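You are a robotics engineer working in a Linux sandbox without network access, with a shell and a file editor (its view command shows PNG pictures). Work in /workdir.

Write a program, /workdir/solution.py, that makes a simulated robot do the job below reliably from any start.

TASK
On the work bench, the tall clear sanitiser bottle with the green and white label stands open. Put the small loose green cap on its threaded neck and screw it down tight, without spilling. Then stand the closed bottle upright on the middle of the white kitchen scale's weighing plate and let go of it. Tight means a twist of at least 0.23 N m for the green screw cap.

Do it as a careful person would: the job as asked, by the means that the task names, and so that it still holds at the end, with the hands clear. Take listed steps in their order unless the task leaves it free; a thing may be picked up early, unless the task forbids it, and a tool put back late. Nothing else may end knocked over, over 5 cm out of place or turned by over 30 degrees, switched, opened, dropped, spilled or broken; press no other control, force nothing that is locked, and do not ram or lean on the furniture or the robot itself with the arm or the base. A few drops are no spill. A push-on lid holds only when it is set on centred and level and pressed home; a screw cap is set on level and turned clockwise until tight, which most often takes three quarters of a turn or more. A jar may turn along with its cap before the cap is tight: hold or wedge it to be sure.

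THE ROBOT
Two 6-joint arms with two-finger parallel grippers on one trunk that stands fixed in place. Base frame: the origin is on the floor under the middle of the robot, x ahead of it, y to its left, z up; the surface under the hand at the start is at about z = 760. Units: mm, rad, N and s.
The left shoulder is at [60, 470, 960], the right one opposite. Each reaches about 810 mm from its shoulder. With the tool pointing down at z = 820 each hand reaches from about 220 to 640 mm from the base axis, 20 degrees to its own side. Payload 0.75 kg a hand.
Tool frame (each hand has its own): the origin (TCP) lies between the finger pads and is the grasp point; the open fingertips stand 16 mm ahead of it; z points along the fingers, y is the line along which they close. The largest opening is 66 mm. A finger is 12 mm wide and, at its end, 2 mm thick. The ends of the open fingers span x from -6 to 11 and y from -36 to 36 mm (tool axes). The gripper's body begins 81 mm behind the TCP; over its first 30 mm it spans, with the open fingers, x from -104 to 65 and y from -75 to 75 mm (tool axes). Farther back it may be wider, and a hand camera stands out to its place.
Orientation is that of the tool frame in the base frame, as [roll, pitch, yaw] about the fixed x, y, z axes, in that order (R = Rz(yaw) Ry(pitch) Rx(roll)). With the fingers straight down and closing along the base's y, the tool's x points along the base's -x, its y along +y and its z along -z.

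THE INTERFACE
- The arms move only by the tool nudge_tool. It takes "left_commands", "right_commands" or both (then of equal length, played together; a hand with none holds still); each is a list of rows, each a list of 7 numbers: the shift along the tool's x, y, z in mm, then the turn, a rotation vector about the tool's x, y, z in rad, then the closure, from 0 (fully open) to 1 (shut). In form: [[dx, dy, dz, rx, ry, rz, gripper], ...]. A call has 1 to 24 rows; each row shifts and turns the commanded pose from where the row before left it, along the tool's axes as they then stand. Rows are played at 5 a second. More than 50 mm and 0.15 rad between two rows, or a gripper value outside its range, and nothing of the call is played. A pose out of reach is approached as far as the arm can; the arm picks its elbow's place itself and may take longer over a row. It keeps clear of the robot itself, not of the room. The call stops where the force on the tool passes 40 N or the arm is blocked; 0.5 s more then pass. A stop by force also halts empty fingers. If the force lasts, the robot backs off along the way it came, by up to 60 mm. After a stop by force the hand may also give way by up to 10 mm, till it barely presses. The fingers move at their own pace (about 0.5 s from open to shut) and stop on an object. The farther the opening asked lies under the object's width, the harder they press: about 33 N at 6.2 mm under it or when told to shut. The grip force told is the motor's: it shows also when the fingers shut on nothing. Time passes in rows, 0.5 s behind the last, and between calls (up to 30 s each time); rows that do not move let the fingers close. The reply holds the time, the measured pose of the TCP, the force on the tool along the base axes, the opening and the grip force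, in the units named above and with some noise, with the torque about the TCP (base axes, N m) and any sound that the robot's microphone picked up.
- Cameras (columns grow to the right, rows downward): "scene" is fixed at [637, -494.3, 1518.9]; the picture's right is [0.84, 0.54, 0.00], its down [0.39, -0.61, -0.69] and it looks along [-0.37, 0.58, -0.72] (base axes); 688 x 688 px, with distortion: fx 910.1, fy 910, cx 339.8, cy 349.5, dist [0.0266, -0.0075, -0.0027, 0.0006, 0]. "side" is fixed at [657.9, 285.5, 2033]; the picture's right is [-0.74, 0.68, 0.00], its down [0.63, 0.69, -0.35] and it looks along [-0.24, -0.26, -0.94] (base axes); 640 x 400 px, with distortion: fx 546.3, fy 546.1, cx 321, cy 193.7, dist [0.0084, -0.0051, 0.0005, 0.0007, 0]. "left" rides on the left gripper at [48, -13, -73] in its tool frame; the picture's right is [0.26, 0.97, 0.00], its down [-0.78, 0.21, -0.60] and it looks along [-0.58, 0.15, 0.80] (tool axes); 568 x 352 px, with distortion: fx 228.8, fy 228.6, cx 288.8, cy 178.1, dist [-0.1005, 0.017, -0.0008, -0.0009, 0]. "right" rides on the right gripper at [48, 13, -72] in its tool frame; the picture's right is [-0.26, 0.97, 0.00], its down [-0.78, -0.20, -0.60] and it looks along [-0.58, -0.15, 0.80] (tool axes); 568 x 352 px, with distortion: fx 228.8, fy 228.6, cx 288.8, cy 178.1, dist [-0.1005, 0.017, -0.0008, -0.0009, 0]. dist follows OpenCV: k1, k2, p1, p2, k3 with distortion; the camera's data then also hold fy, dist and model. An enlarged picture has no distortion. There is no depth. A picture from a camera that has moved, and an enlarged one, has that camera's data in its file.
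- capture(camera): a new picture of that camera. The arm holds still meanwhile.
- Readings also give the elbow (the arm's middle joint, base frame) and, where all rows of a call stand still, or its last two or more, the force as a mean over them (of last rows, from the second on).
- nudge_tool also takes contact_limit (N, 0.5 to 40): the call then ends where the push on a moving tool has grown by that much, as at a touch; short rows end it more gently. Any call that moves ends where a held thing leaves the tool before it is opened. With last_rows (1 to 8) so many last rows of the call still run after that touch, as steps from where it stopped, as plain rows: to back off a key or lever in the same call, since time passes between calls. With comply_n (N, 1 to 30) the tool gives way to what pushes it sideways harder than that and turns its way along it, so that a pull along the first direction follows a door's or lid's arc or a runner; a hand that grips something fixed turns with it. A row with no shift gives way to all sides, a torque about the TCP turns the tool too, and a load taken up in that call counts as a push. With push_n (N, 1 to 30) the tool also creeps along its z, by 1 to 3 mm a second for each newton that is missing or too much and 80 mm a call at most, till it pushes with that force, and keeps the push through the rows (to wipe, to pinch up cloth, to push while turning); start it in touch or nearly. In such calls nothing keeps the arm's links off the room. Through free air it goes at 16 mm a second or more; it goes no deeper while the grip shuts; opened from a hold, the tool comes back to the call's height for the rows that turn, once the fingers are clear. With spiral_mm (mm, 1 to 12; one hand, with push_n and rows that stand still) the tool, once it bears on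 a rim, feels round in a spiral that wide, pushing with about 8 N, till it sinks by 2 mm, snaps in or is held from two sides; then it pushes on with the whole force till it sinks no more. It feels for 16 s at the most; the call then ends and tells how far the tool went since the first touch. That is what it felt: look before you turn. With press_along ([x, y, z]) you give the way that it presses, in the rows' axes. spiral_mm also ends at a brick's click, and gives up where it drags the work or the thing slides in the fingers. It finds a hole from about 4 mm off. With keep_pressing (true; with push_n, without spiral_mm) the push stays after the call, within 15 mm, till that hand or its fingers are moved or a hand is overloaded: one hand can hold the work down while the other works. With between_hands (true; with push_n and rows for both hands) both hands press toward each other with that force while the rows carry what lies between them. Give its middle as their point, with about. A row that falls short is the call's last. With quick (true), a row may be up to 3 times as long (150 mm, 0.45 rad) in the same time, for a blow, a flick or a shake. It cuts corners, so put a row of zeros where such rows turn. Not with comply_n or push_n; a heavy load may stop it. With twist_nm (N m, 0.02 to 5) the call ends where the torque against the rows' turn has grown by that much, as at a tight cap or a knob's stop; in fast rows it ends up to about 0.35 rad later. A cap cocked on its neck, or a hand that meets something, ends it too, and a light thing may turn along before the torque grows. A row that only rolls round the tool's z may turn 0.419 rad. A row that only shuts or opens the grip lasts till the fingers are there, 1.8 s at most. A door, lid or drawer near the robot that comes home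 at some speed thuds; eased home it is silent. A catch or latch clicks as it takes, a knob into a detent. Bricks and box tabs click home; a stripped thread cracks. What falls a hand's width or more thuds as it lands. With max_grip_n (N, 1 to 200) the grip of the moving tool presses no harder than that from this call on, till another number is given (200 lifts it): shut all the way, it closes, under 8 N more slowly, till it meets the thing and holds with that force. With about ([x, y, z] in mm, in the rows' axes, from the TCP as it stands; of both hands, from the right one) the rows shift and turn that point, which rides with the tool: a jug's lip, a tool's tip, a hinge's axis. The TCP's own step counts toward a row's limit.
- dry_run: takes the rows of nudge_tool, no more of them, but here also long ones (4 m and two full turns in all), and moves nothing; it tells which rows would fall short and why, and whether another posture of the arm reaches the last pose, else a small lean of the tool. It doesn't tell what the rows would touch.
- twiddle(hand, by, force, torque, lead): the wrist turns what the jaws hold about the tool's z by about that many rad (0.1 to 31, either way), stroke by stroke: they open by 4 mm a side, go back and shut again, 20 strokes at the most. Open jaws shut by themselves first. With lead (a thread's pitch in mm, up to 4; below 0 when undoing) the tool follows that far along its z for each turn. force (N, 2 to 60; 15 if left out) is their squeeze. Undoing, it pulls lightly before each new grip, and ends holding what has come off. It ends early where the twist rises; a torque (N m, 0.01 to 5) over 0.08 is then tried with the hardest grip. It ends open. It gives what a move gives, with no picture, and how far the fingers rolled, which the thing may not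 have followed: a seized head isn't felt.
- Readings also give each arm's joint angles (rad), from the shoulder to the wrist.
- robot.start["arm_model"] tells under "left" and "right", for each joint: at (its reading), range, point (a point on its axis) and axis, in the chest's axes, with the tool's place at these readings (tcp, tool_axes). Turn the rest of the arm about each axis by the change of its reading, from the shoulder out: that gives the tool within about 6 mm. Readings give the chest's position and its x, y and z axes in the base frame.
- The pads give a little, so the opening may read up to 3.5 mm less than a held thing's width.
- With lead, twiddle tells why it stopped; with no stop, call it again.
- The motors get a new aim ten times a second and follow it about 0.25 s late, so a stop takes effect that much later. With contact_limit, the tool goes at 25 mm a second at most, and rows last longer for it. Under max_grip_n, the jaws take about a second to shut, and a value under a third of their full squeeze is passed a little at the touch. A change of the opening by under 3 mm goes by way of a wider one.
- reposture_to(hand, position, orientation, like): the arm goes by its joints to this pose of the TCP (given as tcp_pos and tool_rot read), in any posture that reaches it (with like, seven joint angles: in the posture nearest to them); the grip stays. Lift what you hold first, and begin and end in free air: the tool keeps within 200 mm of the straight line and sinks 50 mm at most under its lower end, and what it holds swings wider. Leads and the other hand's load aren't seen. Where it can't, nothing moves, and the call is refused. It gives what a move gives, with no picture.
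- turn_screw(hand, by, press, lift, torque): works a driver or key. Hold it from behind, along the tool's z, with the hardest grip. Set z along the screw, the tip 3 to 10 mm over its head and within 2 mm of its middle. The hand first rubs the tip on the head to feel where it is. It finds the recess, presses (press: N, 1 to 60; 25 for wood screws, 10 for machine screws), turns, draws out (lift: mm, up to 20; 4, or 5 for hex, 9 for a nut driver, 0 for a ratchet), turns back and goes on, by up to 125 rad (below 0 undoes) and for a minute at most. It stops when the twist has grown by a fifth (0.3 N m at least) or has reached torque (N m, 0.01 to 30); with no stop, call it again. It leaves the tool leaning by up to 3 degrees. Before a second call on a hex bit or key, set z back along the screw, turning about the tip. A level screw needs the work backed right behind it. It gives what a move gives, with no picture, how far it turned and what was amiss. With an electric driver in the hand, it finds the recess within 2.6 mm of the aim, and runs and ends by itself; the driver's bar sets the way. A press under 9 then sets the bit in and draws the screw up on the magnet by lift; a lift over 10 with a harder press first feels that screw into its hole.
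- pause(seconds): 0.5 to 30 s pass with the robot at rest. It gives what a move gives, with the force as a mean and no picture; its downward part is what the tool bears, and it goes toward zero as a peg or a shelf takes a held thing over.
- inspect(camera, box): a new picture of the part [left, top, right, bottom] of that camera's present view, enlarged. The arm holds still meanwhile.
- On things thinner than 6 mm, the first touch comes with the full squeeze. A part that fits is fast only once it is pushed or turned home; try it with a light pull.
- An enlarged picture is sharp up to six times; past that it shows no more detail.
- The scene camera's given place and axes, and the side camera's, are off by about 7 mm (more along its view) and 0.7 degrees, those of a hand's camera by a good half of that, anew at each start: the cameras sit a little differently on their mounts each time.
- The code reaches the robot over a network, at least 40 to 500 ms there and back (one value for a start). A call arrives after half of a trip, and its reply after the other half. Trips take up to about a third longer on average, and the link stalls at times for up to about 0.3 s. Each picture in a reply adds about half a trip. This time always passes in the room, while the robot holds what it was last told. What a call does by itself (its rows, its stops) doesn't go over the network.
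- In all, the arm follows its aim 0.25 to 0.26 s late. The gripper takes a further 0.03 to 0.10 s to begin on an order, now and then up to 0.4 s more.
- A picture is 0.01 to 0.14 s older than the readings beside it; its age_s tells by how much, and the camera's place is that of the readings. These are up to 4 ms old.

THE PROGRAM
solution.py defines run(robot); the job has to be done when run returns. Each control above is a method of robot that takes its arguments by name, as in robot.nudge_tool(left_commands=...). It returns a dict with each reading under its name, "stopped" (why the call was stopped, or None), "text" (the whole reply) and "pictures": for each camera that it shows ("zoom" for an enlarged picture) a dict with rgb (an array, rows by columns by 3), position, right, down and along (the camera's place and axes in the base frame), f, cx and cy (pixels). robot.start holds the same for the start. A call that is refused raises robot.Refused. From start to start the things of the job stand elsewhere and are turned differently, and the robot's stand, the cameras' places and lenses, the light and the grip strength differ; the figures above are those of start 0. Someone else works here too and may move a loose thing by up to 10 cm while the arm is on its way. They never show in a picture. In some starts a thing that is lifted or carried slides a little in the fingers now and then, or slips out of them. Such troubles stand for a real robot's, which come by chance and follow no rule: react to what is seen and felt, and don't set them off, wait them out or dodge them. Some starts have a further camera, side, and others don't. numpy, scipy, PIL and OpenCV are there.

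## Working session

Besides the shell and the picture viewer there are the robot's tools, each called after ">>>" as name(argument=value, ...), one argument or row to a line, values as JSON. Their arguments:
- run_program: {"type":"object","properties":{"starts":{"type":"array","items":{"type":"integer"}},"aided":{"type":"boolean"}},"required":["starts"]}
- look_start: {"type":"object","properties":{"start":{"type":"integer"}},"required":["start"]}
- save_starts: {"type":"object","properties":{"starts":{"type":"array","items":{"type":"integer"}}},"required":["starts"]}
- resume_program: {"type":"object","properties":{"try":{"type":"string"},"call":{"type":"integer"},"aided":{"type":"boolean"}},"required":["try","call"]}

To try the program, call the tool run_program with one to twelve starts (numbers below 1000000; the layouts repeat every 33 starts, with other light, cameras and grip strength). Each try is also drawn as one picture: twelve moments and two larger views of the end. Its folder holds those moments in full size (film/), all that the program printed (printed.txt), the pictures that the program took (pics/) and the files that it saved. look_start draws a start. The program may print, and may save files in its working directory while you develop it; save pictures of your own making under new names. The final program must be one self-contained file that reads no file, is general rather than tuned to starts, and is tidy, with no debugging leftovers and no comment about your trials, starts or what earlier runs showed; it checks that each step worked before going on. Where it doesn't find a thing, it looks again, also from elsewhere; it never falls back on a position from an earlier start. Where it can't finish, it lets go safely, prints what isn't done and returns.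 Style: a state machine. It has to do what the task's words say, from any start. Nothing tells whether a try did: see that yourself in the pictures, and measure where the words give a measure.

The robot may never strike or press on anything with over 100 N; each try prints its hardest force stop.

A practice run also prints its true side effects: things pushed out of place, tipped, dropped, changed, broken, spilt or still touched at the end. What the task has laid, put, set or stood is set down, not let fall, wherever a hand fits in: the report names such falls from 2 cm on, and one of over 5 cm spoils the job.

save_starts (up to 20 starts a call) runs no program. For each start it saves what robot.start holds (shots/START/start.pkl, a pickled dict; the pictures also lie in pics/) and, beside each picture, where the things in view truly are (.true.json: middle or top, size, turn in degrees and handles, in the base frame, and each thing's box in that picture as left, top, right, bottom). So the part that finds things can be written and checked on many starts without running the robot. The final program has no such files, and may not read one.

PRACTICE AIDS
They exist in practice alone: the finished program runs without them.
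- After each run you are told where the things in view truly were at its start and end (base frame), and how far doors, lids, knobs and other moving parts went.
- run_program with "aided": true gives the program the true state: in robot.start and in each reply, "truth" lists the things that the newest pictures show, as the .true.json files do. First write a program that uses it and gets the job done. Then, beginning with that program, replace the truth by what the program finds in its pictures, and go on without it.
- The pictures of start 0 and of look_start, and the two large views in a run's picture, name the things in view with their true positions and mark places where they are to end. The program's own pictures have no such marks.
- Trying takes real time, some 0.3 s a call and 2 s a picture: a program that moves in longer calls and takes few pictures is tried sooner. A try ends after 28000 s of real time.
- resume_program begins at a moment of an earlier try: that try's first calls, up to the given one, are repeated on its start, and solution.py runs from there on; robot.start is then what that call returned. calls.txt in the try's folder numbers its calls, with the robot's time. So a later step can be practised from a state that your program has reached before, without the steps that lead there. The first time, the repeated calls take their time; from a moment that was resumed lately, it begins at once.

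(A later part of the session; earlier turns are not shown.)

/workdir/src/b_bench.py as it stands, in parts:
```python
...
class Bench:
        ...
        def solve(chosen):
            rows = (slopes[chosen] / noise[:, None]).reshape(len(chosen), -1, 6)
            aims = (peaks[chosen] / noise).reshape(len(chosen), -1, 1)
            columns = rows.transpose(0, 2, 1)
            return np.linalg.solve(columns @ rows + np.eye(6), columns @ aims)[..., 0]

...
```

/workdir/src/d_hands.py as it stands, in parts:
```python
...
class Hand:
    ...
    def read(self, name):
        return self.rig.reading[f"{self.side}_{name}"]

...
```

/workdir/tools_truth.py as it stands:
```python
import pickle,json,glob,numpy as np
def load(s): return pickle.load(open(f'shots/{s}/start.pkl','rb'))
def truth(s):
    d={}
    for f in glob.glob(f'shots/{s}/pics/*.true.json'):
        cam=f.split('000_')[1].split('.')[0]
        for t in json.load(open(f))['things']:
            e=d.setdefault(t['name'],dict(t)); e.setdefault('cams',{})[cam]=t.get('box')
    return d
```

>>> run_program(
  starts=[0,30],
  aided=true,
)

```text
start 0: the program ran to its end; ended at 84 s after 78 calls; force stops 0; side effects: refill gel is still touched; picture: runs/006_start0/film.png
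truly, at the start (base frame, mm): sanitiser refill bottle middle [385.0, -59.0, 848.0], turned -43.0 degrees; kitchen scale pan top [470.0, 112.0, 778.0], turned 180.0 degrees; kitchen scale middle [470.0, 130.0, 769.0], turned 180.0 degrees; kitchen scale tare button middle [415.0, 216.0, 779.0], slid to -0.0 (shut 0.0, open 2.0); pink spray button middle [570.0, -130.0, 871.0], slid to -0.0 (shut 0.0, open 5.0); clear spray cover middle [570.0, -130.0, 867.0], turned -170.0 degrees; pink spray top middle [570.0, -130.0, 813.0], turned -170.0 degrees; small pink-topped spray bottle middle [570.0, -130.0, 805.0], turned -170.0 degrees; green screw cap middle [430.0, -190.0, 768.0], turned 180.0 degrees; small orange pump middle [575.0, -215.0, 871.0], slid to -0.0 (shut 0.0, open 6.0); white spray button middle [570.0, -300.0, 871.0], slid to -0.0 (shut 0.0, open 5.0); clear spray cover middle [570.0, -300.0, 867.0], turned 165.0 degrees; orange pump top middle [570.0, -215.0, 812.0], turned 4.0 degrees; large white pump head middle [581.0, -440.0, 992.0], slid to -0.0 (shut 0.0, open 14.0); blue spray button middle [720.0, -10.0, 871.0], slid to -0.0 (shut 0.0, open 5.0); clear spray cover middle [720.0, -10.0, 867.0], turned 180.0 degrees
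truly, at the end (base frame, mm): sanitiser refill bottle middle [308.0, -74.0, 848.0], turned -43.0 degrees; kitchen scale pan top [470.0, 112.0, 778.0], turned 180.0 degrees; green screw cap middle [430.0, -190.0, 768.0], turned 180.0 degrees; pink spray button middle [570.0, -130.0, 871.0], slid to -0.0 (shut 0.0, open 5.0); clear spray cover middle [570.0, -130.0, 867.0], turned -170.0 degrees; pink spray top middle [570.0, -130.0, 813.0], turned -170.0 degrees; small pink-topped spray bottle middle [570.0, -130.0, 805.0], turned -170.0 degrees; kitchen scale middle [470.0, 130.0, 769.0], turned 180.0 degrees; large white pump head middle [581.0, -440.0, 992.0], slid to -0.0 (shut 0.0, open 14.0); orange pump top middle [570.0, -215.0, 812.0], turned 4.0 degrees; small orange pump middle [575.0, -215.0, 871.0], slid to -0.0 (shut 0.0, open 6.0); white spray button middle [570.0, -300.0, 871.0], slid to -0.0 (shut 0.0, open 5.0); clear spray cover middle [570.0, -300.0, 867.0], turned 165.0 degrees; small orange-topped lotion bottle middle [570.0, -215.0, 805.0], turned 4.0 degrees; white spray top middle [570.0, -300.0, 813.0], turned 165.0 degrees; large white pump top middle [585.0, -445.0, 869.0], turned -146.0 degrees
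truly, parts that move: kitchen scale tare button slides from 0 (shut) to 2 (open) mm: -0 at the start, -0 to -0 on the way, -0 at the end; pink spray button slides from 0 (shut) to 5 (open) mm: -0 at the start, -0 to -0 on the way, -0 at the end; small orange pump slides from 0 (shut) to 6 (open) mm: -0 at the start, -0 to -0 on the way, -0 at the end; white spray button slides from 0 (shut) to 5 (open) mm: -0 at the start, -0 to -0 on the way, -0 at the end; large white pump head slides from 0 (shut) to 14 (open) mm: -0 at the start, -0 to -0 on the way, -0 at the end; blue spray button slides from 0 (shut) to 5 (open) mm: -0 at the start, -0 to -0 on the way, -0 at the end

start 30: the program ran to its end; ended at 74 s after 75 calls; force stops 0; side effects: none; picture: runs/006_start30/film.png
truly, at the start (base frame, mm): sanitiser refill bottle middle [515.0, -22.0, 848.0], turned -30.0 degrees; kitchen scale pan top [520.0, 162.0, 778.0], turned -180.0 degrees; green screw cap middle [480.0, -140.0, 768.0], turned -180.0 degrees; kitchen scale tare button middle [465.0, 266.0, 779.0], slid to -0.0 (shut 0.0, open 2.0); kitchen scale middle [520.0, 180.0, 769.0], turned -180.0 degrees; pink spray button middle [620.0, -80.0, 871.0], slid to -0.0 (shut 0.0, open 5.0); small orange pump middle [625.0, -165.0, 871.0], slid to -0.0 (shut 0.0, open 6.0); clear spray cover middle [620.0, -80.0, 867.0], turned -170.0 degrees; orange pump top middle [620.0, -165.0, 812.0], turned 4.0 degrees; white spray button middle [620.0, -250.0, 871.0], slid to -0.0 (shut 0.0, open 5.0); clear spray cover middle [620.0, -250.0, 867.0], turned 165.0 degrees; pink spray top middle [620.0, -80.0, 813.0], turned -170.0 degrees; white spray top middle [620.0, -250.0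, 813.0], turned 165.0 degrees; small orange-topped lotion bottle middle [620.0, -165.0, 805.0], turned 4.0 degrees; small pink-topped spray bottle middle [620.0, -80.0, 805.0], turned -170.0 degrees; small white-topped spray bottle middle [620.0, -250.0, 805.0], turned 165.0 degrees
truly, at the end (base frame, mm): sanitiser refill bottle middle [364.0, -69.0, 848.0], turned -30.0 degrees; kitchen scale pan top [520.0, 162.0, 778.0], turned -180.0 degrees; green screw cap middle [480.0, -140.0, 768.0], turned -180.0 degrees; pink spray button middle [620.0, -80.0, 871.0], slid to -0.0 (shut 0.0, open 5.0); clear spray cover middle [620.0, -80.0, 867.0], turned -170.0 degrees; pink spray top middle [620.0, -80.0, 813.0], turned -170.0 degrees; small pink-topped spray bottle middle [620.0, -80.0, 805.0], turned -170.0 degrees; orange pump top middle [620.0, -165.0, 812.0], turned 4.0 degrees; small orange pump middle [625.0, -165.0, 871.0], slid to -0.0 (shut 0.0, open 6.0); small orange-topped lotion bottle middle [620.0, -165.0, 805.0], turned 4.0 degrees; white spray button middle [620.0, -250.0, 871.0], slid to -0.0 (shut 0.0, open 5.0); clear spray cover middle [620.0, -250.0, 867.0], turned 165.0 degrees; white spray top middle [620.0, -250.0, 813.0], turned 165.0 degrees; small white-topped spray bottle middle [620.0, -250.0, 805.0], turned 165.0 degrees; large white pump head middle [631.0, -390.0, 992.0], slid to -0.0 (shut 0.0, open 14.0); kitchen scale middle [520.0, 180.0, 769.0], turned -180.0 degrees
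truly, parts that move: kitchen scale tare button slides from 0 (shut) to 2 (open) mm: -0 at the start, -0 to -0 on the way, -0 at the end; pink spray button slides from 0 (shut) to 5 (open) mm: -0 at the start, -0 to -0 on the way, -0 at the end; small orange pump slides from 0 (shut) to 6 (open) mm: -0 at the start, -0 to -0 on the way, -0 at the end; white spray button slides from 0 (shut) to 5 (open) mm: -0 at the start, -0 to -0 on the way, -0 at the end; large white pump head slides from 0 (shut) to 14 (open) mm: -0 at the start, -0 to -0 on the way, -0 at the end; blue spray button slides from 0 (shut) to 5 (open) mm: -0 at the start, -0 to -0 on the way, -0 at the end
```

```bash
cd /workdir; cut -c1-260 runs/006_start0/notes.txt; echo; cut -c1-260 runs/006_start30/notes.txt | grep -v "down left"
```

```text
[0 0s] cal True [-4.6 -5.9  0.4] [-1.1 -0.6 -0.4]
[0 0s] cal True [-4.9  3.8  1.7] [ 1.1 -0.4  0.2]
[0 0s] found [385.  -58.1 760. ] 0.69 [ 430.8 -189.6  760. ] 0.94 [470.8 117.4 778. ] 0.69 1.68 {'centre': [385.0, -59.0, 848.0], 'yaw': -43.0, 'tilt': 0, 'foot_top_z': [760.0, 936.0]} {'centre': [430.0, -190.0, 768.0], 'yaw': 180.0, 'tilt': 0, 'foot_top_z': [
[5 10s] adj True True [ 1.2 -0.8 -0.6] [-1.1  4.8  3.9] [ 2.6 -0.4 -2.2] [-4.9 -0.4 -5.2]
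[9 14s] B130 [386.8 -58.4 760. ] 0.61 True 290 [ 2.1  0.1 -4.6] [-14.6  -5.2  -6. ]
[12 17s] B40 [386.4 -58.8 760. ] 0.41 True 226 [ 2.  -0.3 -4.4] [-15.2  -6.8  -5.9]
[16 21s] at neck False [ 2.2 -1.5  1.1] [ 0.2 -0.3  0.2] True 228 [ 2.  -0.5 -4.1] [-14.7  -7.   -6.1]
[17 23s] gripped left true [388.  -56.1 929.9] read [402.7 -49.1 936. ] w 22.4 32.8 F [3.5, -2.5, 4.5] [0.27, -0.07, 0.01]
[18 23s] held [387.3 -59.8 761.8] [-0.9 -0.6  0. ] 0.28 {'centre': [385.0, -59.0, 848.0], 'yaw': -43.0, 'tilt': 0, 'foot_top_z': [760.0, 936.0]}
[20 25s] lift [387.  -59.2 761.8] [-1.  -0.9 -0.3] 0.32 inhand [-165.4   -1.2   32.6] True {'centre': [384.0, -59.0, 848.0], 'yaw': -44.0, 'tilt': 1, 'foot_top_z': [760.0, 937.0]}
[20 25s]    left true [385.9 -55.6 930.3] read [401.4 -48.7 936.5] w 22.2 33.1 F [6.2, -6.2, -4.4] [-0.48, -0.16, -0.15]
[22 26s] lift2 [387.7 -58.5 762.1] [-1.  -1.1 -0.3] 0.31 inhand [-164.8   -2.4   35. ] True {'centre': [383.0, -58.0, 848.0], 'yaw': -44.0, 'tilt': 1, 'foot_top_z': [760.0, 937.0]}
[22 26s]    left true [386.2 -55.2 930.6] read [400.9 -48.2 936.7] w 22.2 32.8 F [8.6, -8.4, -9.5] [-0.4, -0.15, -0.19]
[24 29s] over [306.2 -71.2 766.6] [-0.2 -0.4 -0.7] 0.29 inhand [-164.8   -1.6   34.6] True {'centre': [304.0, -72.0, 853.0], 'yaw': -44.0, 'tilt': 0, 'foot_top_z': [764.0, 941.0]}
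[24 29s]    left true [307.2 -70.6 935. ] read [323.7 -64.8 939.7] w 22.2 33.1 F [10.6, -12.8, -12.6] [-0.35, -0.04, -0.32]
[26 31s] over2 [306.7 -68.1 769.4] [ 0.2  0.2 -0.1] 0.3 inhand [-164.7   -1.9   35.7] True {'centre': [306.0, -70.0, 856.0], 'yaw': -44.0, 'tilt': 1, 'foot_top_z': [767.0, 944.0]}
[26 31s]    left true [308.9 -68.1 938. ] read [325.2 -62.6 942.7] w 22.2 32.7 F [7.0, -8.0, -12.3] [-0.37, -0.1, -0.25]
[27 32s] down left true [309.7 -67.9 938.6] read [326.  -62.4 943.3] w 22.2 32.2 F [5.8, -8.8, -9.2] [0.28, -0.06, 0.0]
[28 33s] down left true [309.8 -68.1 940.3] read [326.1 -62.6 945. ] w 22.2 33.1 F [3.7, -6.1, -4.9] [0.49, 0.01, 0.14]
[29 34s] down left true [310.  -68.3 941.9] read [326.3 -62.8 946.6] w 22.2 33.3 F [1.4, -4.3, -1.5] [0.5, -0.02, 0.13]
[30 35s] down left true [310.4 -68.4 943.1] read [326.7 -62.9 947.8] w 22.2 33.0 F [-3.0, 2.9, 2.2] [0.45, -0.01, 0.13]
[31 36s] down left true [310.3 -68.7 944. ] read [326.6 -63.2 948.7] w 22.2 33.2 F [-0.9, 0.9, 3.0] [0.54, 0.03, 0.11]
[32 37s] down left true [310.5 -68.7 939.8] read [326.8 -63.2 944.5] w 22.2 33.4 F [-1.0, 0.6, 4.2] [0.5, -0.01, 0.12]
[33 38s] down left true [310.5 -68.8 936.2] read [326.8 -63.3 940.9] w 22.2 33.2 F [-1.3, 0.3, 3.5] [0.53, 0.04, 0.1]
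[34 38s] down left true [311.  -68.5 930.6] read [327.3 -63.  935.3] w 22.2 32.3 F [-3.8, 5.4, 4.8] [0.5, 0.06, 0.11]
[35 38s] stands [311.3 -73.1 762.3] [-1.2 -0.9  0.1] 0.32 inhand [-164.4   -1.6   35.4] True {'centre': [308.0, -73.0, 848.0], 'yaw': -44.0, 'tilt': 1, 'foot_top_z': [760.0, 937.0]}
[35 38s]    left true [310.4 -68.7 930.4] read [327.3 -63.  935.3] w 22.2 32.3 F [-3.8, 5.4, 4.8] [0.5, 0.06, 0.11]
[36 40s] open left true [310.7 -69.3 932.5] read [327.6 -63.6 937.4] w 65.8 0.1 F [-2.6, 3.4, 1.7] [-0.05, 0.0, 0.03]
[37 40s] B [310.3 -74.1 760. ] 0.39 {'centre': [309.0, -74.0, 848.0], 'yaw': -44.0, 'tilt': 0, 'foot_top_z': [760.0, 936.0]}
[40 44s] z165 left true [310.  -70.8 922.9] read [327.2 -64.8 927.5] w 65.8 0.0 F [0.2, 0.1, 4.2] [-0.41, 0.0, -0.06]
[40 44s] [ 0.1 -0.9  0.6]
[41 46s]   shut left true [312.4 -70.1 927.1] read [329.6 -64.1 931.7] w 25.3 32.6 F [-0.8, -0.4, 7.0] [0.27, 0.07, 0.26]
[42 46s]     [ 0.3 -0.9  4.3] {'centre': [309.0, -74.0, 848.0], 'yaw': -44.0, 'tilt': 0, 'foot_top_z': [760.0, 936.0]}
[46 51s] z155 left true [309.4 -69.3 909.4] read [328.8 -62.7 914.4] w 65.9 0.1 F [-6.3, 7.4, 3.4] [-0.4, -0.04, -0.02]
[46 51s] [-0.5  0.5 -3. ]
[47 52s]   shut left true [311.3 -71.1 918.9] read [330.7 -64.5 923.9] w 39.8 31.0 F [-2.2, 1.1, 6.7] [0.24, 0.07, 0.18]
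[48 52s]     [ 2.  -1.8  6.8] {'centre': [310.0, -74.0, 848.0], 'yaw': -44.0, 'tilt': 0, 'foot_top_z': [760.0, 936.0]}
[52 57s] z150 left true [309.3 -69.  906.2] read [328.2 -61.9 910.9] w 65.8 0.0 F [1.2, -1.8, 4.1] [0.46, 0.03, 0.21]
[52 57s] [-0.5  0.8 -1.2]
[53 59s]   shut left true [309.6 -69.1 906.5] read [328.5 -62.  911.2] w 60.5 33.0 F [1.1, 1.0, 5.3] [0.49, 0.03, 0.03]
[54 59s]     [-0.3  1.3 -0.7] {'centre': [308.0, -74.0, 848.0], 'yaw': -44.0, 'tilt': 1, 'foot_top_z': [760.0, 937.0]}
[58 63s] z146 left true [309.4 -70.3 902. ] read [328.3 -63.8 906.5] w 65.9 0.1 F [-6.7, 10.6, 6.9] [0.47, 0.09, 0.09]
[58 63s] [-0.5 -0.5 -1.4]
[59 65s]   shut left true [310.4 -70.6 902.5] read [329.3 -64.1 907. ] w 61.4 32.6 F [-5.9, 8.1, 3.4] [-0.4, -0.01, -0.07]
[60 65s]     [ 0.5 -1.  -1. ] {'centre': [308.0, -74.0, 848.0], 'yaw': -44.0, 'tilt': 0, 'foot_top_z': [760.0, 937.0]}
[64 69s] z143 left true [309.6 -69.8 900.4] read [328.5 -63.1 905. ] w 65.9 0.0 F [1.2, -2.8, 6.3] [0.49, 0.07, 0.01]
[64 69s] [-0.3  0.   0. ]
[65 71s]   shut left true [310.3 -69.5 900.5] read [329.2 -62.8 905.1] w 62.6 33.0 F [3.3, -1.4, 4.0] [0.09, 0.05, -0.03]
[66 71s]     [0.4 0.3 0.4] {'centre': [308.0, -74.0, 848.0], 'yaw': -44.0, 'tilt': 0, 'foot_top_z': [760.0, 937.0]}
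[70 76s] z140 left true [309.5 -69.1 894.9] read [328.4 -62.3 899.3] w 65.9 0.1 F [-5.4, 7.9, 5.4] [-0.43, -0.13, -0.1]
[70 76s] [-0.4  0.8 -2.4]
[71 77s]   shut left true [310.  -69.2 894.8] read [328.9 -62.4 899.2] w 65.0 33.2 F [-2.9, 6.4, 4.4] [-0.34, -0.04, -0.18]
[72 77s]     [ 0.1  0.5 -2.6] {'centre': [308.0, -74.0, 848.0], 'yaw': -44.0, 'tilt': 1, 'foot_top_z': [760.0, 937.0]}
[74 80s] z137 left true [309.8 -69.5 894.1] read [328.7 -62.6 898.5] w 65.9 0.0 F [-3.2, 4.7, 7.2] [0.48, 0.04, 0.03]
[74 80s] [-0.1  0.3 -0.3]
[75 82s]   shut left true [310.4 -69.4 894.1] read [329.3 -62.5 898.5] w 65.1 33.4 F [-0.8, 4.4, 5.3] [0.13, 0.04, -0.11]
[76 82s]     [ 0.3  0.6 -0.7] {'centre': [308.0, -74.0, 848.0], 'yaw': -43.0, 'tilt': 0, 'foot_top_z': [760.0, 936.0]}

[0 0s] cal True [ 1.6 -6.   0.8] [-1.   0.  -0.3]
[0 0s] cal True [-0.3  4.5 -1.3] [1.6 0.2 0.5]
[0 0s] found [516.8 -20.1 760. ] 0.44 [ 481.3 -139.4  760. ] 0.89 [524.1 168.2 778. ] 0.62 1.26 {'centre': [515.0, -22.0, 848.0], 'yaw': -30.0, 'tilt': 0, 'foot_top_z': [760.0, 936.0]} {'centre': [480.0, -140.0, 768.0], 'yaw': -180.0, 'tilt': 0, 'foot_top_z': 
[5 10s] adj True True [-0.3  0.2  1.1] [-0.6  1.1  4.4] [ 1.7 -1.7 -2.4] [-0.7  0.8 -0.9]
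[9 14s] B130 [518.3 -20.6 760. ] 0.58 True 249 [ 2.3 -1.3 -2.8] [-4.4 -2.7 -4.7]
[12 17s] B40 [518.  -21.1 760. ] 0.43 True 246 [ 2.2 -1.6 -2.6] [-5.1 -3.4 -4.4]
[16 20s] at neck False [-0.6 -1.4  0.3] [ 0.1 -0.3  0. ] True 246 [ 2.1 -1.7 -2.4] [-5.4 -3.6 -4.2]
[17 22s] gripped left true [518.6 -17.6 929.7] read [524.  -14.  933.9] w 22.5 32.5 F [-12.0, 6.5, 4.6] [0.18, 0.0, 0.35]
[18 22s] held [511.3 -20.4 756.3] [2.8 2.3 0. ] 0.23 {'centre': [515.0, -22.0, 848.0], 'yaw': -30.0, 'tilt': 0, 'foot_top_z': [760.0, 936.0]}
[20 23s] lift [511.  -20.6 756. ] [ 2.4  2.2 -0.1] 0.21 inhand [-170.2    7.    32.8] True {'centre': [515.0, -21.0, 848.0], 'yaw': -30.0, 'tilt': 0, 'foot_top_z': [760.0, 936.0]}
[20 23s]    left true [518.6 -17.4 929.3] read [523.9 -13.5 934. ] w 22.4 33.0 F [5.1, -3.1, -3.3] [-0.31, -0.11, -0.34]
[22 25s] lift2 [514.7 -18.1 757.8] [ 1.9  0.4 -0.2] 0.22 inhand [-168.     1.2   35.9] True {'centre': [514.0, -20.0, 848.0], 'yaw': -29.0, 'tilt': 1, 'foot_top_z': [760.0, 937.0]}
[22 25s]    left true [518.3 -15.8 929.5] read [523.4 -12.3 934.1] w 22.3 32.9 F [5.9, -3.0, -9.2] [-0.26, -0.12, -0.35]
[24 28s] over [369.  -81.4 772.8] [ 0.1 -2.5 -0.4] 0.13 inhand [-168.9   -3.9   45.7] True {'centre': [371.0, -73.0, 852.0], 'yaw': -31.0, 'tilt': 5, 'foot_top_z': [760.0, 943.0]}
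[24 28s]    left true [367.2 -72.  947.6] read [375.2 -69.6 950.7] w 22.0 33.0 F [12.4, -13.4, -5.7] [-0.27, 0.0, -0.31]
[26 30s] over2 [357.9 -74.2 774.7] [-2.4 -2.6  0.5] 0.18 inhand [-164.9   -7.5   49.4] True {'centre': [359.0, -62.0, 850.0], 'yaw': -30.0, 'tilt': 3, 'foot_top_z': [760.0, 940.0]}
[26 30s]    left true [358.8 -60.9 946.5] read [367.2 -58.8 949.3] w 22.0 33.1 F [11.2, -14.8, -4.8] [0.38, -0.05, 0.22]
[35 37s] stands [361.  -81.  775.2] [-4.3 -4.1  0.1] 0.18 inhand [-164.4   -8.5   48.5] True {'centre': [360.0, -66.0, 850.0], 'yaw': -31.0, 'tilt': 4, 'foot_top_z': [759.0, 940.0]}
[35 37s]    left true [357.2 -62.3 945.7] read [366.2 -60.  948.6] w 22.0 33.2 F [-1.2, 2.7, 5.2] [0.49, 0.01, 0.2]
[36 39s] open left true [357.1 -63.1 946.4] read [366.1 -60.8 949.3] w 65.9 0.1 F [1.3, -1.6, 4.5] [0.23, 0.01, 0.02]
[37 39s] B [367.9 -82.8 760. ] 0.21 {'centre': [366.0, -66.0, 848.0], 'yaw': -31.0, 'tilt': 0, 'foot_top_z': [760.0, 936.0]}
[39 42s] z165 left true [368.1 -78.8 922.5] read [376.8 -76.3 925.9] w 65.9 0.1 F [-8.0, 10.4, 5.6] [0.4, 0.02, 0.1]
[39 42s] [ 0.6 -0.2  0.2]
[40 43s]   shut left true [370.3 -80.9 934.8] read [379.  -78.4 938.2] w 18.9 32.7 F [-2.7, 5.1, 7.9] [-0.06, 0.02, -0.27]
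[41 43s]     [ 1.  -2.7 12.2] {'centre': [364.0, -70.0, 848.0], 'yaw': -30.0, 'tilt': 1, 'foot_top_z': [760.0, 937.0]}
[45 48s] z155 left true [366.5 -78.1 905. ] read [376.9 -75.2 908.7] w 65.9 0.1 F [5.4, -7.1, -2.6] [0.21, -0.06, 0.01]
[45 48s] [-1.1  0.5 -7.3]
[46 49s]   shut left true [366.9 -77.3 905.3] read [377.3 -74.4 909. ] w 58.2 33.2 F [2.9, -6.4, -0.2] [0.27, -0.04, 0.11]
[47 49s]     [-0.2  1.6 -7.2] {'centre': [363.0, -69.0, 848.0], 'yaw': -30.0, 'tilt': 1, 'foot_top_z': [760.0, 937.0]}
[51 53s] z150 left true [366.8 -79.3 909. ] read [376.8 -76.8 912.8] w 65.9 0.1 F [-6.2, 8.1, 3.0] [0.3, 0.0, 0.12]
[51 53s] [-0.7 -0.8  1.6]
[52 54s]   shut left true [366.4 -79.9 910.5] read [376.4 -77.4 914.3] w 56.3 33.4 F [-2.8, 4.3, 0.8] [-0.28, -0.01, -0.11]
[53 54s]     [-1.5 -1.9  3.1] {'centre': [363.0, -69.0, 849.0], 'yaw': -30.0, 'tilt': 1, 'foot_top_z': [760.0, 938.0]}
[57 59s] z146 left true [367.4 -79.  901.4] read [377.7 -75.9 905.2] w 65.9 0.0 F [0.1, -1.4, 5.5] [0.3, 0.0, 0.02]
[57 59s] [-0.2 -0.4 -2. ]
[58 60s]   shut left true [368.  -78.4 901. ] read [378.3 -75.3 904.8] w 59.9 33.1 F [-3.3, 2.3, 5.5] [0.08, 0.14, 0.14]
[59 60s]     [ 0.5  0.4 -2.6] {'centre': [364.0, -69.0, 848.0], 'yaw': -30.0, 'tilt': 0, 'foot_top_z': [760.0, 936.0]}
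[60 62s] z143 left true [367.8 -78.  900.3] read [378.1 -75.2 904.3] w 65.9 0.0 F [-2.1, 2.4, 3.5] [-0.15, 0.05, -0.01]
[60 62s] [ 0.3  0.5 -0.1]
[61 63s]   shut left true [368.4 -77.7 900.4] read [378.7 -74.9 904.4] w 59.9 32.9 F [-3.3, 2.0, 4.3] [0.05, 0.12, 0.15]
[62 63s]     [1.1 0.9 0.1] {'centre': [364.0, -69.0, 848.0], 'yaw': -30.0, 'tilt': 0, 'foot_top_z': [760.0, 936.0]}
[66 66s] z140 left true [368.1 -78.6 897. ] read [378.2 -75.9 900.9] w 65.9 0.1 F [-1.7, 2.4, 4.3] [0.25, 0.04, 0.23]
[66 66s] [ 0.6 -0.1 -0.4]
[67 68s]   shut left true [368.2 -78.5 897.2] read [378.3 -75.8 901.1] w 61.5 33.0 F [2.0, 0.4, 4.1] [0.21, -0.09, -0.06]
[68 68s]     [ 0.5 -0.1  0.1] {'centre': [364.0, -69.0, 848.0], 'yaw': -30.0, 'tilt': 0, 'foot_top_z': [760.0, 936.0]}
[71 71s] z137 left true [366.8 -78.9 894.7] read [377.1 -76.  898.3] w 65.9 0.1 F [-4.6, 4.7, 5.6] [0.5, 0.01, 0.15]
[71 71s] [-0.7 -0.3  0.3]
[72 72s]   shut left true [367.5 -78.7 894.2] read [377.8 -75.8 897.8] w 62.2 32.7 F [-1.7, 2.9, 6.2] [0.38, 0.11, 0.06]
[73 72s]     [-0.2 -0.2 -0.6] {'centre': [363.0, -69.0, 848.0], 'yaw': -30.0, 'tilt': 0, 'foot_top_z': [760.0, 937.0]}
```

View /workdir/runs/006_start0/film.png

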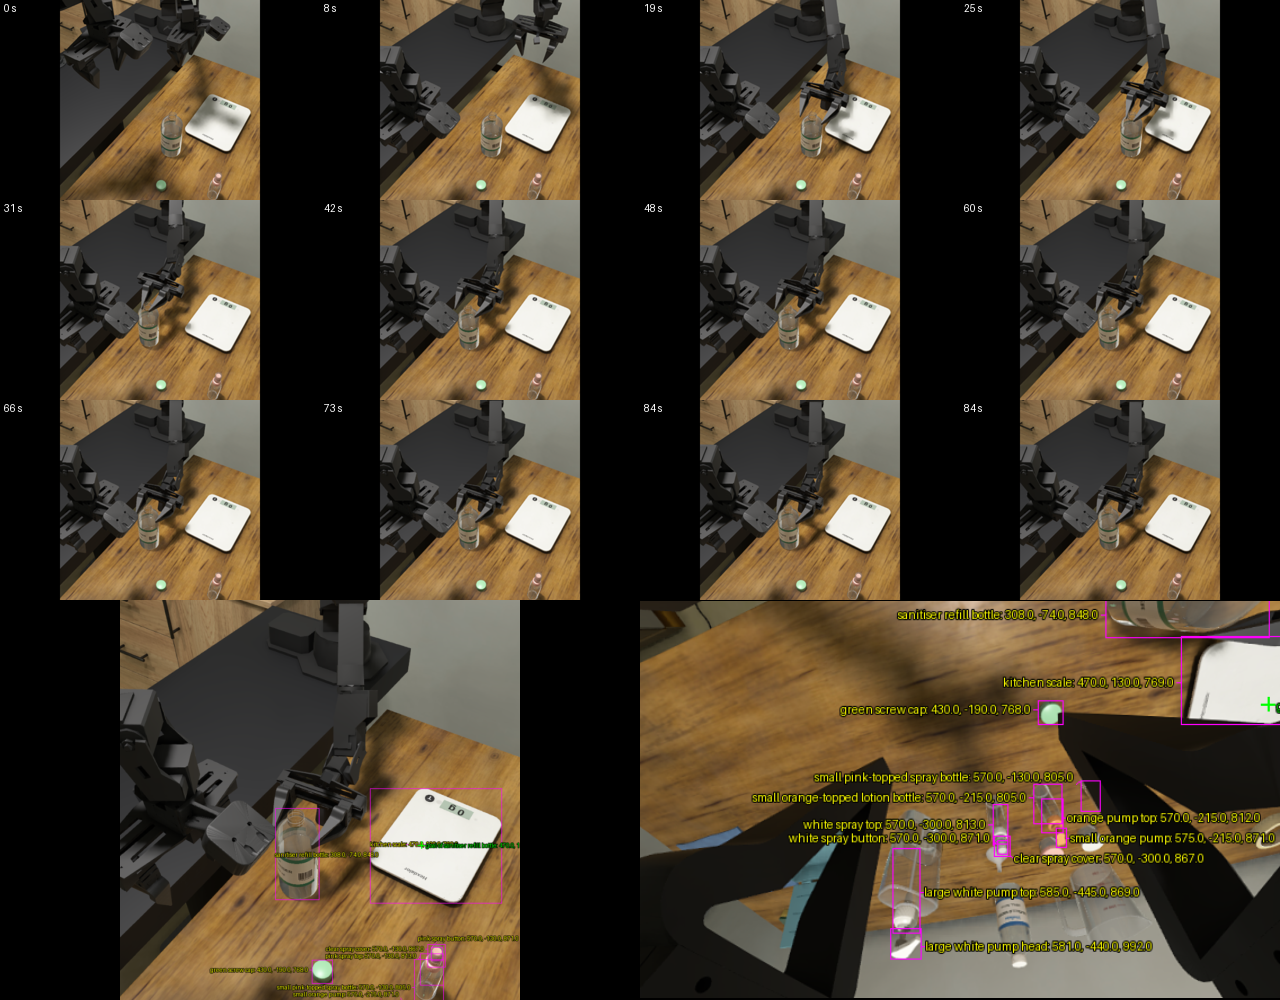

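```bash
cd /workdir && python3 -c "
from tools_truth import *
m=load(0)['arm_model'];print(m['left']);print(load(5)['arm_model']['left'])
print([k for k in load(0)])" && cat > t_fric.py <<'E'
import pickle,sys,numpy as np
from scipy.spatial.transform import Rotation as Ro
from scipy.optimize import least_squares
np.set_printoptions(precision=1,suppress=True,linewidth=220)
def fk(m,q):
    R=np.eye(3);t=np.zeros(3);ax=[];pt=[]
    for a,p,q0,qi in zip(m['axis'],m['point'],m['at'],q):
        a=np.array(a);p=np.array(p)
        if not a.any(): ax.append(a);pt.append(p);continue
        ax.append(R@a);pt.append(R@p+t)
        r=Ro.from_rotvec(a/np.linalg.norm(a)*(qi-q0)).as_matrix()
        t=t+R@(p-r@p);R=R@r
    P=R@np.array(m['tcp'])+t
    J=np.array([np.r_[np.cross(a,P-p),a] for a,p in zip(ax,pt)]).T
    return P+[0,0,960],R@np.array(m['tool_axes']).T,J
d=pickle.load(open(sys.argv[1]+'/rec.pkl','rb'));h=sys.argv[2];st=d['start'];m=st['arm_model'][h]
def rd(r): return np.array(r[h+'_tcp_pos']),Ro.from_euler('xyz',r[h+'_tool_rot']).as_matrix()
p,R=rd(st);q0=np.array(st[h+'_joint angles']);I=[0,1,3,4,5,6]
for k,(n,kw,r) in enumerate(d['calls']):
    if h+'_commands' in kw:
        for row in kw[h+'_commands']:
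            p=p+R@row[:3];R=R@Ro.from_rotvec(row[3:6]).as_matrix()
        a,A=rd(r);q=np.array(r[h+'_joint angles']);P,Q,J=fk(m,q)
        e=np.r_[p-a,Ro.from_matrix(R@A.T).as_rotvec()];dq=np.linalg.solve(J[:,I],e)
        tau=J[:,I].T@np.r_[np.array(r[h+'_wrist_force'])/1000,r[h+'_wrist_torque']]
        print(k+1,'cmd-meas',e[:3],'dq',(1000*dq).round().astype(int),'moved',(1000*(q-q0))[I].round().astype(int),'tau',np.round(10*tau).astype(int),'fk',P-a);q0=q
E
python3 t_fric.py runs/006_start0 left
```

```text
{'at': [0.93846, 0.46792, 0.0, 0.97058, 0.0, 1.71723, 0.93602], 'range': [[-3.05433, 3.05433], [-1.81514, 1.22173], [0.0, 0.0], [0.03491, 3.10669], [-3.05433, 3.05433], [-1.8326, 2.19911], [-3.05433, 3.05433]], 'point': [[60.0, 470.0, -48.0], [60.0, 470.0, 0.0], [60.0, 470.0, 0.0], [171.4, 318.0, 240.9], [288.6, 158.0, 267.3], [347.1, 78.1, 280.4], [346.3, 79.3, 175.7]], 'axis': [[0.0, 0.0, -1.0], [0.8067, 0.591, 0.0], [0.0, 0.0, 0.0], [0.8067, 0.591, 0.0], [-0.5858, 0.7996, -0.1318], [0.8067, 0.591, 0.0], [0.0084, -0.0115, 0.9999]], 'slides': [False, False, False, False, False, False, False], 'tcp': [345.5, 80.4, 80.7], 'tool_axes': [[-1.0, 0.0017, 0.0076], [0.0018, 0.9999, 0.0115], [-0.0076, 0.0115, -0.9999]]}
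{'at': [0.94492, 0.49864, 0.0, 0.92136, 0.00227, 1.7359, 0.9423], 'range': [[-3.05433, 3.05433], [-1.81514, 1.22173], [0.0, 0.0], [0.03491, 3.10669], [-3.05433, 3.05433], [-1.8326, 2.19911], [-3.05433, 3.05433]], 'point': [[60.0, 470.0, -48.0], [60.0, 470.0, 0.0], [60.0, 470.0, 0.0], [174.7, 311.3, 235.0], [290.5, 151.1, 265.0], [348.4, 71.0, 280.1], [347.4, 72.0, 175.3]], 'axis': [[0.0, 0.0, -1.0], [0.8105, 0.5858, 0.0], [0.0, 0.0, 0.0], [0.8105, 0.5858, 0.0], [-0.5791, 0.8013, -0.1502], [0.8107, 0.5855, -0.0023], [0.0102, -0.0103, 0.9999]], 'slides': [False, False, False, False, False, False, False], 'tcp': [346.5, 73.0, 80.3], 'tool_axes': [[-1.0, 0.0021, 0.0094], [0.0022, 0.9999, 0.0102], [-0.0094, 0.0103, -0.9999]]}
['stopped', 'text', 't', 'left_tcp_pos', 'left_tool_rot', 'left_wrist_force', 'left_wrist_torque', 'left_gripper_width', 'left_gripper_force', 'left_joint angles', 'left_elbow', 'right_tcp_pos', 'right_tool_rot', 'right_wrist_force', 'right_wrist_torque', 'right_gripper_width', 'right_gripper_force', 'right_joint angles', 'right_elbow', 'chest position', 'chest axes', 'pictures', 'arm_model']
3 cmd-meas [-1.1  1.1 10.6] dq [  2 -23   1  -5  -1  11] moved [-222  -53  123   79  -50 1419] tau [ -2 -10 -58   1 -43   0] fk [-0.2  0.2  0.1]
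4 cmd-meas [0.4 0.5 5.4] dq [  1 -17   9  11 -18  -4] moved [-202 -336  790 1080 -749 -815] tau [-19  13 -34   8 -22   0] fk [-0.  -0.4 -0.1]
6 cmd-meas [-4.1 -0.4 -9.6] dq [  8  12  16  16   0 -18] moved [  82  282  173  939  103 -937] tau [ -8 -30 -25   8   4   0] fk [-0.5 -0.3  0.3]
7 cmd-meas [ -4.4  -1.2 -11.9] dq [  9  21  11  12   3 -16] moved [  2  16  31   5  12 -19] tau [ -6 -27 -26   9   4   0] fk [-0.3 -0.1  0.2]
10 cmd-meas [ 0.8 -2.6 -7.4] dq [  6  18  -8  14  -6 -11] moved [ 143  180 -267  108 -155   23] tau [ 15 -19  19 -10  16  -1] fk [-0.8 -0.3  0.2]
11 cmd-meas [-0.4 -2.  -5. ] dq [  5  11  -4   9  -4 -11] moved [  8   3  -5  27  -9 -16] tau [  9 -16  15  -7  13   0] fk [0.2 0.2 0.7]
13 cmd-meas [ 0.4 -1.6 -5.3] dq [  0  14 -10  -8   0  10] moved [  56   79 -141   15  -71   26] tau [  5 -22  20  -8  15  -1] fk [-0.1 -0.2 -0.4]
14 cmd-meas [-1.4 -0.6 -6.4] dq [ 1 13 -1  2  8 -2] moved [  0   2  -4 -12  -2  18] tau [  3 -27   6  -2  10   0] fk [-0.2  0.1 -1. ]
15 cmd-meas [-3.2  0.6 -7.6] dq [  3  11  10  13  14 -13] moved [ 0  0  0  2  2 -4] tau [-12 -32 -28   8   1   0] fk [-0.3  0.1 -0.7]
17 cmd-meas [-2.9  0.8 -8.7] dq [ 2 10  8 -2  3  0] moved [ 0  0  2 10 10 -9] tau [-10 -27 -26   6   2  -1] fk [-0.3  0.3 -0.1]
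19 cmd-meas [-1.4  0.7  2.8] dq [  2 -11   7  -4  -7   6] moved [ -1  -4   0 -17  -5  23] tau [-9 20 -8  4 -7 -1] fk [ 0.2  0.2 -0.4]
21 cmd-meas [-0.8  0.5 12.8] dq [  1 -27   7  -1  -5   9] moved [  0  -7   0 -23 -14  23] tau [-14  51   5   1 -17  -1] fk [-0.3  0.1 -0.5]
23 cmd-meas [ 0.5  0.4 20.5] dq [  0 -37   6  11   3  -7] moved [ 164 -101  164  225  -61 -159] tau [-20  68   4   3 -21   0] fk [-0.7 -0.1 -0.1]
25 cmd-meas [ 3.4  0.1 22.9] dq [ -4 -36  -2   9   3  -6] moved [ -4 -14   4  -9 -18  21] tau [-14  67  18  -1 -19  -1] fk [ 0.   0.1 -0.1]
27 cmd-meas [ 2.6 -0.4 18.3] dq [ -4 -25  -3   9  11  -5] moved [  0   0   0   7   0 -11] tau [ -7  54  12  -1 -19  -1] fk [ 0.  -0.  -0.3]
28 cmd-meas [ 2.5 -0.5 12.6] dq [ -3 -15  -4  10  11  -5] moved [ 0 -2  0  6  7 -8] tau [ -5  32   6   0 -14   0] fk [ 0.  -0.1  0.8]
29 cmd-meas [ 2.3 -0.5  7. ] dq [-3 -5 -4 11 10 -6] moved [ 0  0  1  7  7 -9] tau [ 3 12 -1 -1 -7 -1] fk [-0.1  0.   0.5]
30 cmd-meas [ 1.9 -0.6  1.8] dq [-2  4 -3 14 12 -9] moved [ 0  0  0  5  6 -7] tau [ 7 -9  5 -3  1 -1] fk [-0.4 -0.1  0.6]
31 cmd-meas [ 2.  -0.5 -3.1] dq [-3 13 -4  9 13 -5] moved [  0   2   0   7   8 -11] tau [  1 -13  -4   0   0   0] fk [-0.2 -0.1  0.4]
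32 cmd-meas [ 1.7 -0.6 -2.9] dq [ -1  12  -3  17  12 -11] moved [ 0 10  0  7  7 -8] tau [  3 -21 -10   0   3  -1] fk [-0.2 -0.2  0.3]
33 cmd-meas [ 1.7 -0.6 -3.3] dq [ -1  13  -4  15  13 -11] moved [ 0  9  0  5  7 -7] tau [  5 -16  -7  -1   2   0] fk [-0.2 -0.2  0.1]
34 cmd-meas [ 1.1 -1.1 -1.7] dq [-1 12 -5 10 16 -8] moved [ 0 12  0  9  7 -9] tau [  5 -22   3  -2   4   0] fk [-0.3 -0.5  0.4]
36 cmd-meas [ 0.8 -0.5 -3.8] dq [ 0 10 -4  4  3 -3] moved [ 0  0  0  7 11 -5] tau [  5 -10   4  -1   4   0] fk [-0.6 -0.2  0.7]
38 cmd-meas [ 0.4  0.3 -7.9] dq [-1 19 -1  6 14 -9] moved [  0  56   0  75 124 -84] tau [  5 -27 -10  -1   6   0] fk [-0.1 -0.3  0.8]
39 cmd-meas [ -0.1   1.3 -10.4] dq [-2 19  3  3 10 -5] moved [  0   9   0   7  15 -10] tau [ -6 -32 -26   5   6   0] fk [-0.2 -0.3  0.4]
40 cmd-meas [ -0.3   2.2 -11. ] dq [-3 16  6 -2  5  3] moved [ 0  3  0  0  0 -2] tau [ -1 -28 -19   4  12   1] fk [-0.1 -0.4  0.5]
41 cmd-meas [ -2.7   1.5 -15.2] dq [ 2 18  8 -5 -6  0] moved [-5 -1  0  7 13  0] tau [  3 -39 -23   4  10   0] fk [ 0.4  0.1 -0.3]
43 cmd-meas [ -0.9   1.3 -10.4] dq [ 0 14  5  0 -2 -1] moved [ 2  3  2 -5 -6  0] tau [ -9 -25 -23   5   9   0] fk [ 0.4 -0.1  0.6]
44 cmd-meas [ 0.7  1.2 -8.3] dq [-1 12  2  4 -3 -5] moved [ 0 21  2  1  6 -7] tau [  0 -35 -23   3   9   0] fk [-0.2  0.   0.3]
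45 cmd-meas [ 1.4  1.2 -5.6] dq [-3 10  0  0  1 -2] moved [ 0  2  0  9 -4 -7] tau [  9 -28  -6  -1  11   1] fk [ 0.2  0.2 -0.5]
46 cmd-meas [ 1.9  0.8 -2.6] dq [-4  7 -2 -2  4  4] moved [ 0  0  0 -5  0  0] tau [ 14 -19   8  -5  12   0] fk [-0.8 -0.1 -0.6]
47 cmd-meas [ -0.    2.6 -12.1] dq [-1 13  9  3 -7 -2] moved [ -4  -7 -11  -2  12   2] tau [  7 -37 -17   1  11   0] fk [ 0.1 -0.   0.2]
49 cmd-meas [ 0.1  1.9 -8.9] dq [-1 10  6  3 -4 -1] moved [ 0  3  2  0 -3  0] tau [  5 -29 -20   2  13   0] fk [ 0.1 -0.2  0.3]
50 cmd-meas [-2.6  1.4 -9.4] dq [ 1 13  7 -2  4  2] moved [  2  13   4  14   0 -13] tau [ -8 -28 -24   5   7   0] fk [-0.4 -0.4  0.1]
51 cmd-meas [-3.2  0.2 -7.7] dq [ 4 14  4  1  9  2] moved [ 0  0  7 -2  0  0] tau [-10 -19 -23   7   0   1] fk [ 0.1  0.2 -0.4]
52 cmd-meas [-2.6 -0.7 -6.5] dq [ 4 14  0  3 10  1] moved [ 2  0  0 -1  5  2] tau [ -4 -21 -16   4   2   0] fk [-0.2 -0.3 -0. ]
53 cmd-meas [-2.9 -0.6 -6.8] dq [ 3 13  0 -3  6  1] moved [ 0  1  1  8  5 -2] tau [ -9 -27 -14   3   4  -1] fk [0.2 0.1 0.1]
55 cmd-meas [-1.8 -0.6 -6.4] dq [ 2 13 -2 -2  3  6] moved [ 1  2  0 -5  4 -1] tau [ -3 -26  -6   2   6   0] fk [-0.3 -0.3 -0.2]
56 cmd-meas [-0.7 -1.5 -7.2] dq [ 2 18 -8  1  2  3] moved [ 0  3 -1  0 -4 -2] tau [  9 -28   6  -5  15  -1] fk [-0.3  0.  -0.3]
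57 cmd-meas [ 0.1 -1.7 -6.3] dq [  1  19 -10   2   6   0] moved [ 0  4 -6  0 -3  2] tau [ 11 -34   8  -5  18   1] fk [ 0.3 -0.2  0.7]
58 cmd-meas [ 0.6 -1.1 -4.9] dq [ 0 17 -8  6 10 -2] moved [ 0  3 -3  0  0 -2] tau [  6 -30  11  -5  10   0] fk [0.4 0.  0.5]
59 cmd-meas [-0.4 -0.8 -5.4] dq [ 1 14 -5  2  5 -3] moved [ 0  2 -2  2  5  0] tau [ 10 -18  10  -5  12   1] fk [-0.4 -0.   0.5]
61 cmd-meas [-0.6 -0.6 -5.4] dq [ 1 13 -3  2  5 -4] moved [ 0  2 -2  0 -2  2] tau [  7 -21   8  -4  13   0] fk [-0.2 -0.1 -0.3]
62 cmd-meas [-1.5  0.6 -7.5] dq [ 1 16  2  3 12 -8] moved [ 0  0  0  2  0 -4] tau [ -2 -29 -17   2   6  -1] fk [-0.   0.  -0.2]
63 cmd-meas [ -2.4   1.8 -10. ] dq [  1  17   8   4  13 -10] moved [ 0  0  0  1  5 -3] tau [ -5 -31 -25   5   5   0] fk [-0.1 -0.1  0.3]
64 cmd-meas [ -2.2   1.6 -10. ] dq [ 0 14  6 -4  4 -1] moved [ 0  3  7  7  9 -9] tau [  1 -34 -26   3   7   0] fk [0.4 0.2 0.6]
65 cmd-meas [ -2.9   1.3 -10.1] dq [ 1 14  6 -4  4 -4] moved [ 0  2  0  6  2 -2] tau [-14 -24 -21   6   5   0] fk [ 0.4  0.1 -0. ]
67 cmd-meas [-2.   1.2 -9.2] dq [ 1 14  5 -1  4 -1] moved [ 0  0  0 -6  0 -2] tau [ -5 -28 -19   5  10   1] fk [ 0.4 -0.2  0.6]
68 cmd-meas [ -1.5   0.8 -11.4] dq [ 1 19  1 -3  0  5] moved [ 0  0  2  0  0 -3] tau [ -2 -37 -18   2  13   0] fk [0.1 0.2 0.2]
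69 cmd-meas [ -1.4   0.  -10.6] dq [ 1 18 -3 -7 -3  8] moved [ 0  5  0  4 -2  3] tau [ 10 -47 -14  -1  21  -1] fk [ 0.4  0.2 -0.1]
70 cmd-meas [-0.9 -0.7 -8.2] dq [ 1 16 -6 -4 -1  8] moved [ 0  0 -2 -9 -3  4] tau [  9 -30   1  -4  16  -1] fk [-0.3 -0.3  1.3]
71 cmd-meas [-1.4 -0.6 -8.1] dq [ 1 17 -5 -5  3  1] moved [-1  2 -1  0 -4  9] tau [  0 -25  -1  -1  12   0] fk [ 0.   0.  -0.2]
73 cmd-meas [-0.7 -0.3 -7.7] dq [ 2 17 -3  5  5 -3] moved [ 0  0  0 -9 -2  1] tau [  0 -25   7  -2  14   0] fk [-0.5  0.2 -0.6]
74 cmd-meas [-0.6 -0.6 -7.4] dq [  3  19  -4  13  11 -10] moved [ 0  4 -2  6  7 -7] tau [  4 -35  -7  -1  10   0] fk [-0.4 -0.2 -0.3]
75 cmd-meas [-1.2 -0.7 -7.4] dq [ 3 18 -4  5  9 -6] moved [ 0  0  0  8  0 -3] tau [ -6 -28  -7   1   9   0] fk [ 0.2 -0.1  0.1]
77 cmd-meas [-1.4 -0.4 -7.5] dq [ 1 17 -4 -1  8 -3] moved [ 1  0  0  6  0 -2] tau [ -2 -30  -6   0  10   0] fk [0.4 0.1 0.3]
```

```bash
cd /workdir && cat > t_fric2.py <<'E'
exec(open('t_fric.py').read().split("d=pickle.load")[0])
I=[0,1,3,4,5,6]
def series(path,h):
    d=pickle.load(open(path+'/rec.pkl','rb'));st=d['start'];m=st['arm_model'][h]
    def rd(r): return np.array(r[h+'_tcp_pos']),Ro.from_euler('xyz',r[h+'_tool_rot']).as_matrix()
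    p,R=rd(st);q0=np.array(st[h+'_joint angles']);out=[]
    for k,(n,kw,r) in enumerate(d['calls']):
        if h+'_commands' in kw:
            for row in kw[h+'_commands']:
                p=p+R@row[:3];R=R@Ro.from_rotvec(row[3:6]).as_matrix()
            a,A=rd(r);q=np.array(r[h+'_joint angles']);P,Q,J=fk(m,q);J=J[:,I].copy();J[:3]/=1000
            e=np.r_[(p-a)/1000,Ro.from_matrix(R@A.T).as_rotvec()];dq=np.linalg.solve(J,e)
            out.append((k+1,J,dq,(q-q0)[I],np.r_[r[h+'_wrist_force'],r[h+'_wrist_torque']]));q0=q
    return out
if __name__=='__main__':
 for path in('runs/006_start0','runs/006_start30'):
  S=series(path,'left')
  for name,rows in(('F',slice(0,3)),('T',slice(3,6))):
    A=np.vstack([np.c_[np.linalg.inv(J).T*dq,np.linalg.inv(J).T][rows] for k,J,dq,mv,W in S]);b=np.concatenate([W[rows] for *_,W in S])
    x=np.linalg.lstsq(A,b,rcond=None)[0];print(name,x,np.std(b),np.std(A@x-b))
  S3=[(k,J,dq,W) for k,J,dq,mv,W in S]
  A=np.vstack([np.linalg.inv(J[:3,:3]).T*dq[:3] for k,J,dq,W in S3]);b=np.concatenate([W[:3] for *_,W in S3]);x=np.linalg.lstsq(A,b,rcond=None)[0];print('3x3',x,np.std(A@x-b))
  for j in range(3,6):
    t=np.array([J[3:,j]@W[3:] for k,J,dq,W in S3]);dd=np.array([dq[j] for k,J,dq,W in S3]);print(j,np.polyfit(dd,t,1),np.corrcoef(dd,t)[0,1].round(2))
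E
python3 t_fric2.py; python3 -c "
import pickle
d=pickle.load(open('/workdir/runs/006_start0/rec.pkl','rb'));print(d['calls'][20][2]['text'])"
```

```text
F [ -16.8 -145.6 -174.    12.8  -46.6  -15.4    2.7   -0.9   -1.2   -4.3    0.7   -3.8] 5.581456653585185 2.00499575977479
T [ -4.6  -9.   27.    1.6 -26.2  -5.2   0.3  -0.1  -0.1  -0.1   0.2  -0. ] 0.23807214173691515 0.17762548817875173
3x3 [ -50.2 -124.5 -171.3] 2.936820140364226
3 [-5.9 -0. ] -0.43
4 [-36.2   0.1] -0.62
5 [ 0.4 -0. ] 0.05
F [ -71.9 -113.7 -117.8  -18.5  -71.2   38.3    3.4   -1.3    0.2   -6.    -0.2   -4.5] 5.670436624197329 2.982141174306005
T [ 16.4 -10.7   7.2   0.4 -26.7  -1.    0.2   0.5   0.2  -0.1  -0.   -0. ] 0.21545583657708126 0.15347722750895615
3x3 [ -80.8 -115.2  -35.2] 4.331513613658274
3 [-2.6 -0. ] -0.2
4 [-32.3   0.1] -0.65
5 [-1.9 -0. ] -0.18
t: 26.5
left_tcp_pos: [400.9, -48.2, 936.7]
left_tool_rot: [3.014, -1.414, -1.288]
left_wrist_force: [8.6, -8.4, -9.5]
left_wrist_torque: [-0.4, -0.15, -0.19]
left_gripper_width: 22.2
left_gripper_force: 32.8
left_joint angles: [0.805, 0.63, 0.0, 1.672, 2.213, 0.789, 0.667]
left_elbow: [215.9, 307.8, 1166.9]
right_tcp_pos: [331.9, -296.4, 1055.0]
right_tool_rot: [-3.114, -0.014, 3.14]
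right_wrist_force: [5.7, 3.8, 0.5]
right_wrist_torque: [-0.05, 0.07, -0.06]
right_gripper_width: 65.9
right_gripper_force: 0.1
right_joint angles: [0.578, -0.103, 0.0, 1.707, -0.014, 1.566, 0.578]
right_elbow: [83.9, -455.2, 1265.0]
left joints allow a turn about the tool's z of: [3.665, -2.269]
chest position: [0.0, 0.2, 960.0]
chest axes: [[1.0, 0.0, 0.0], [0.0, 1.0, 0.0], [0.0, 0.0, 1.0]]
```

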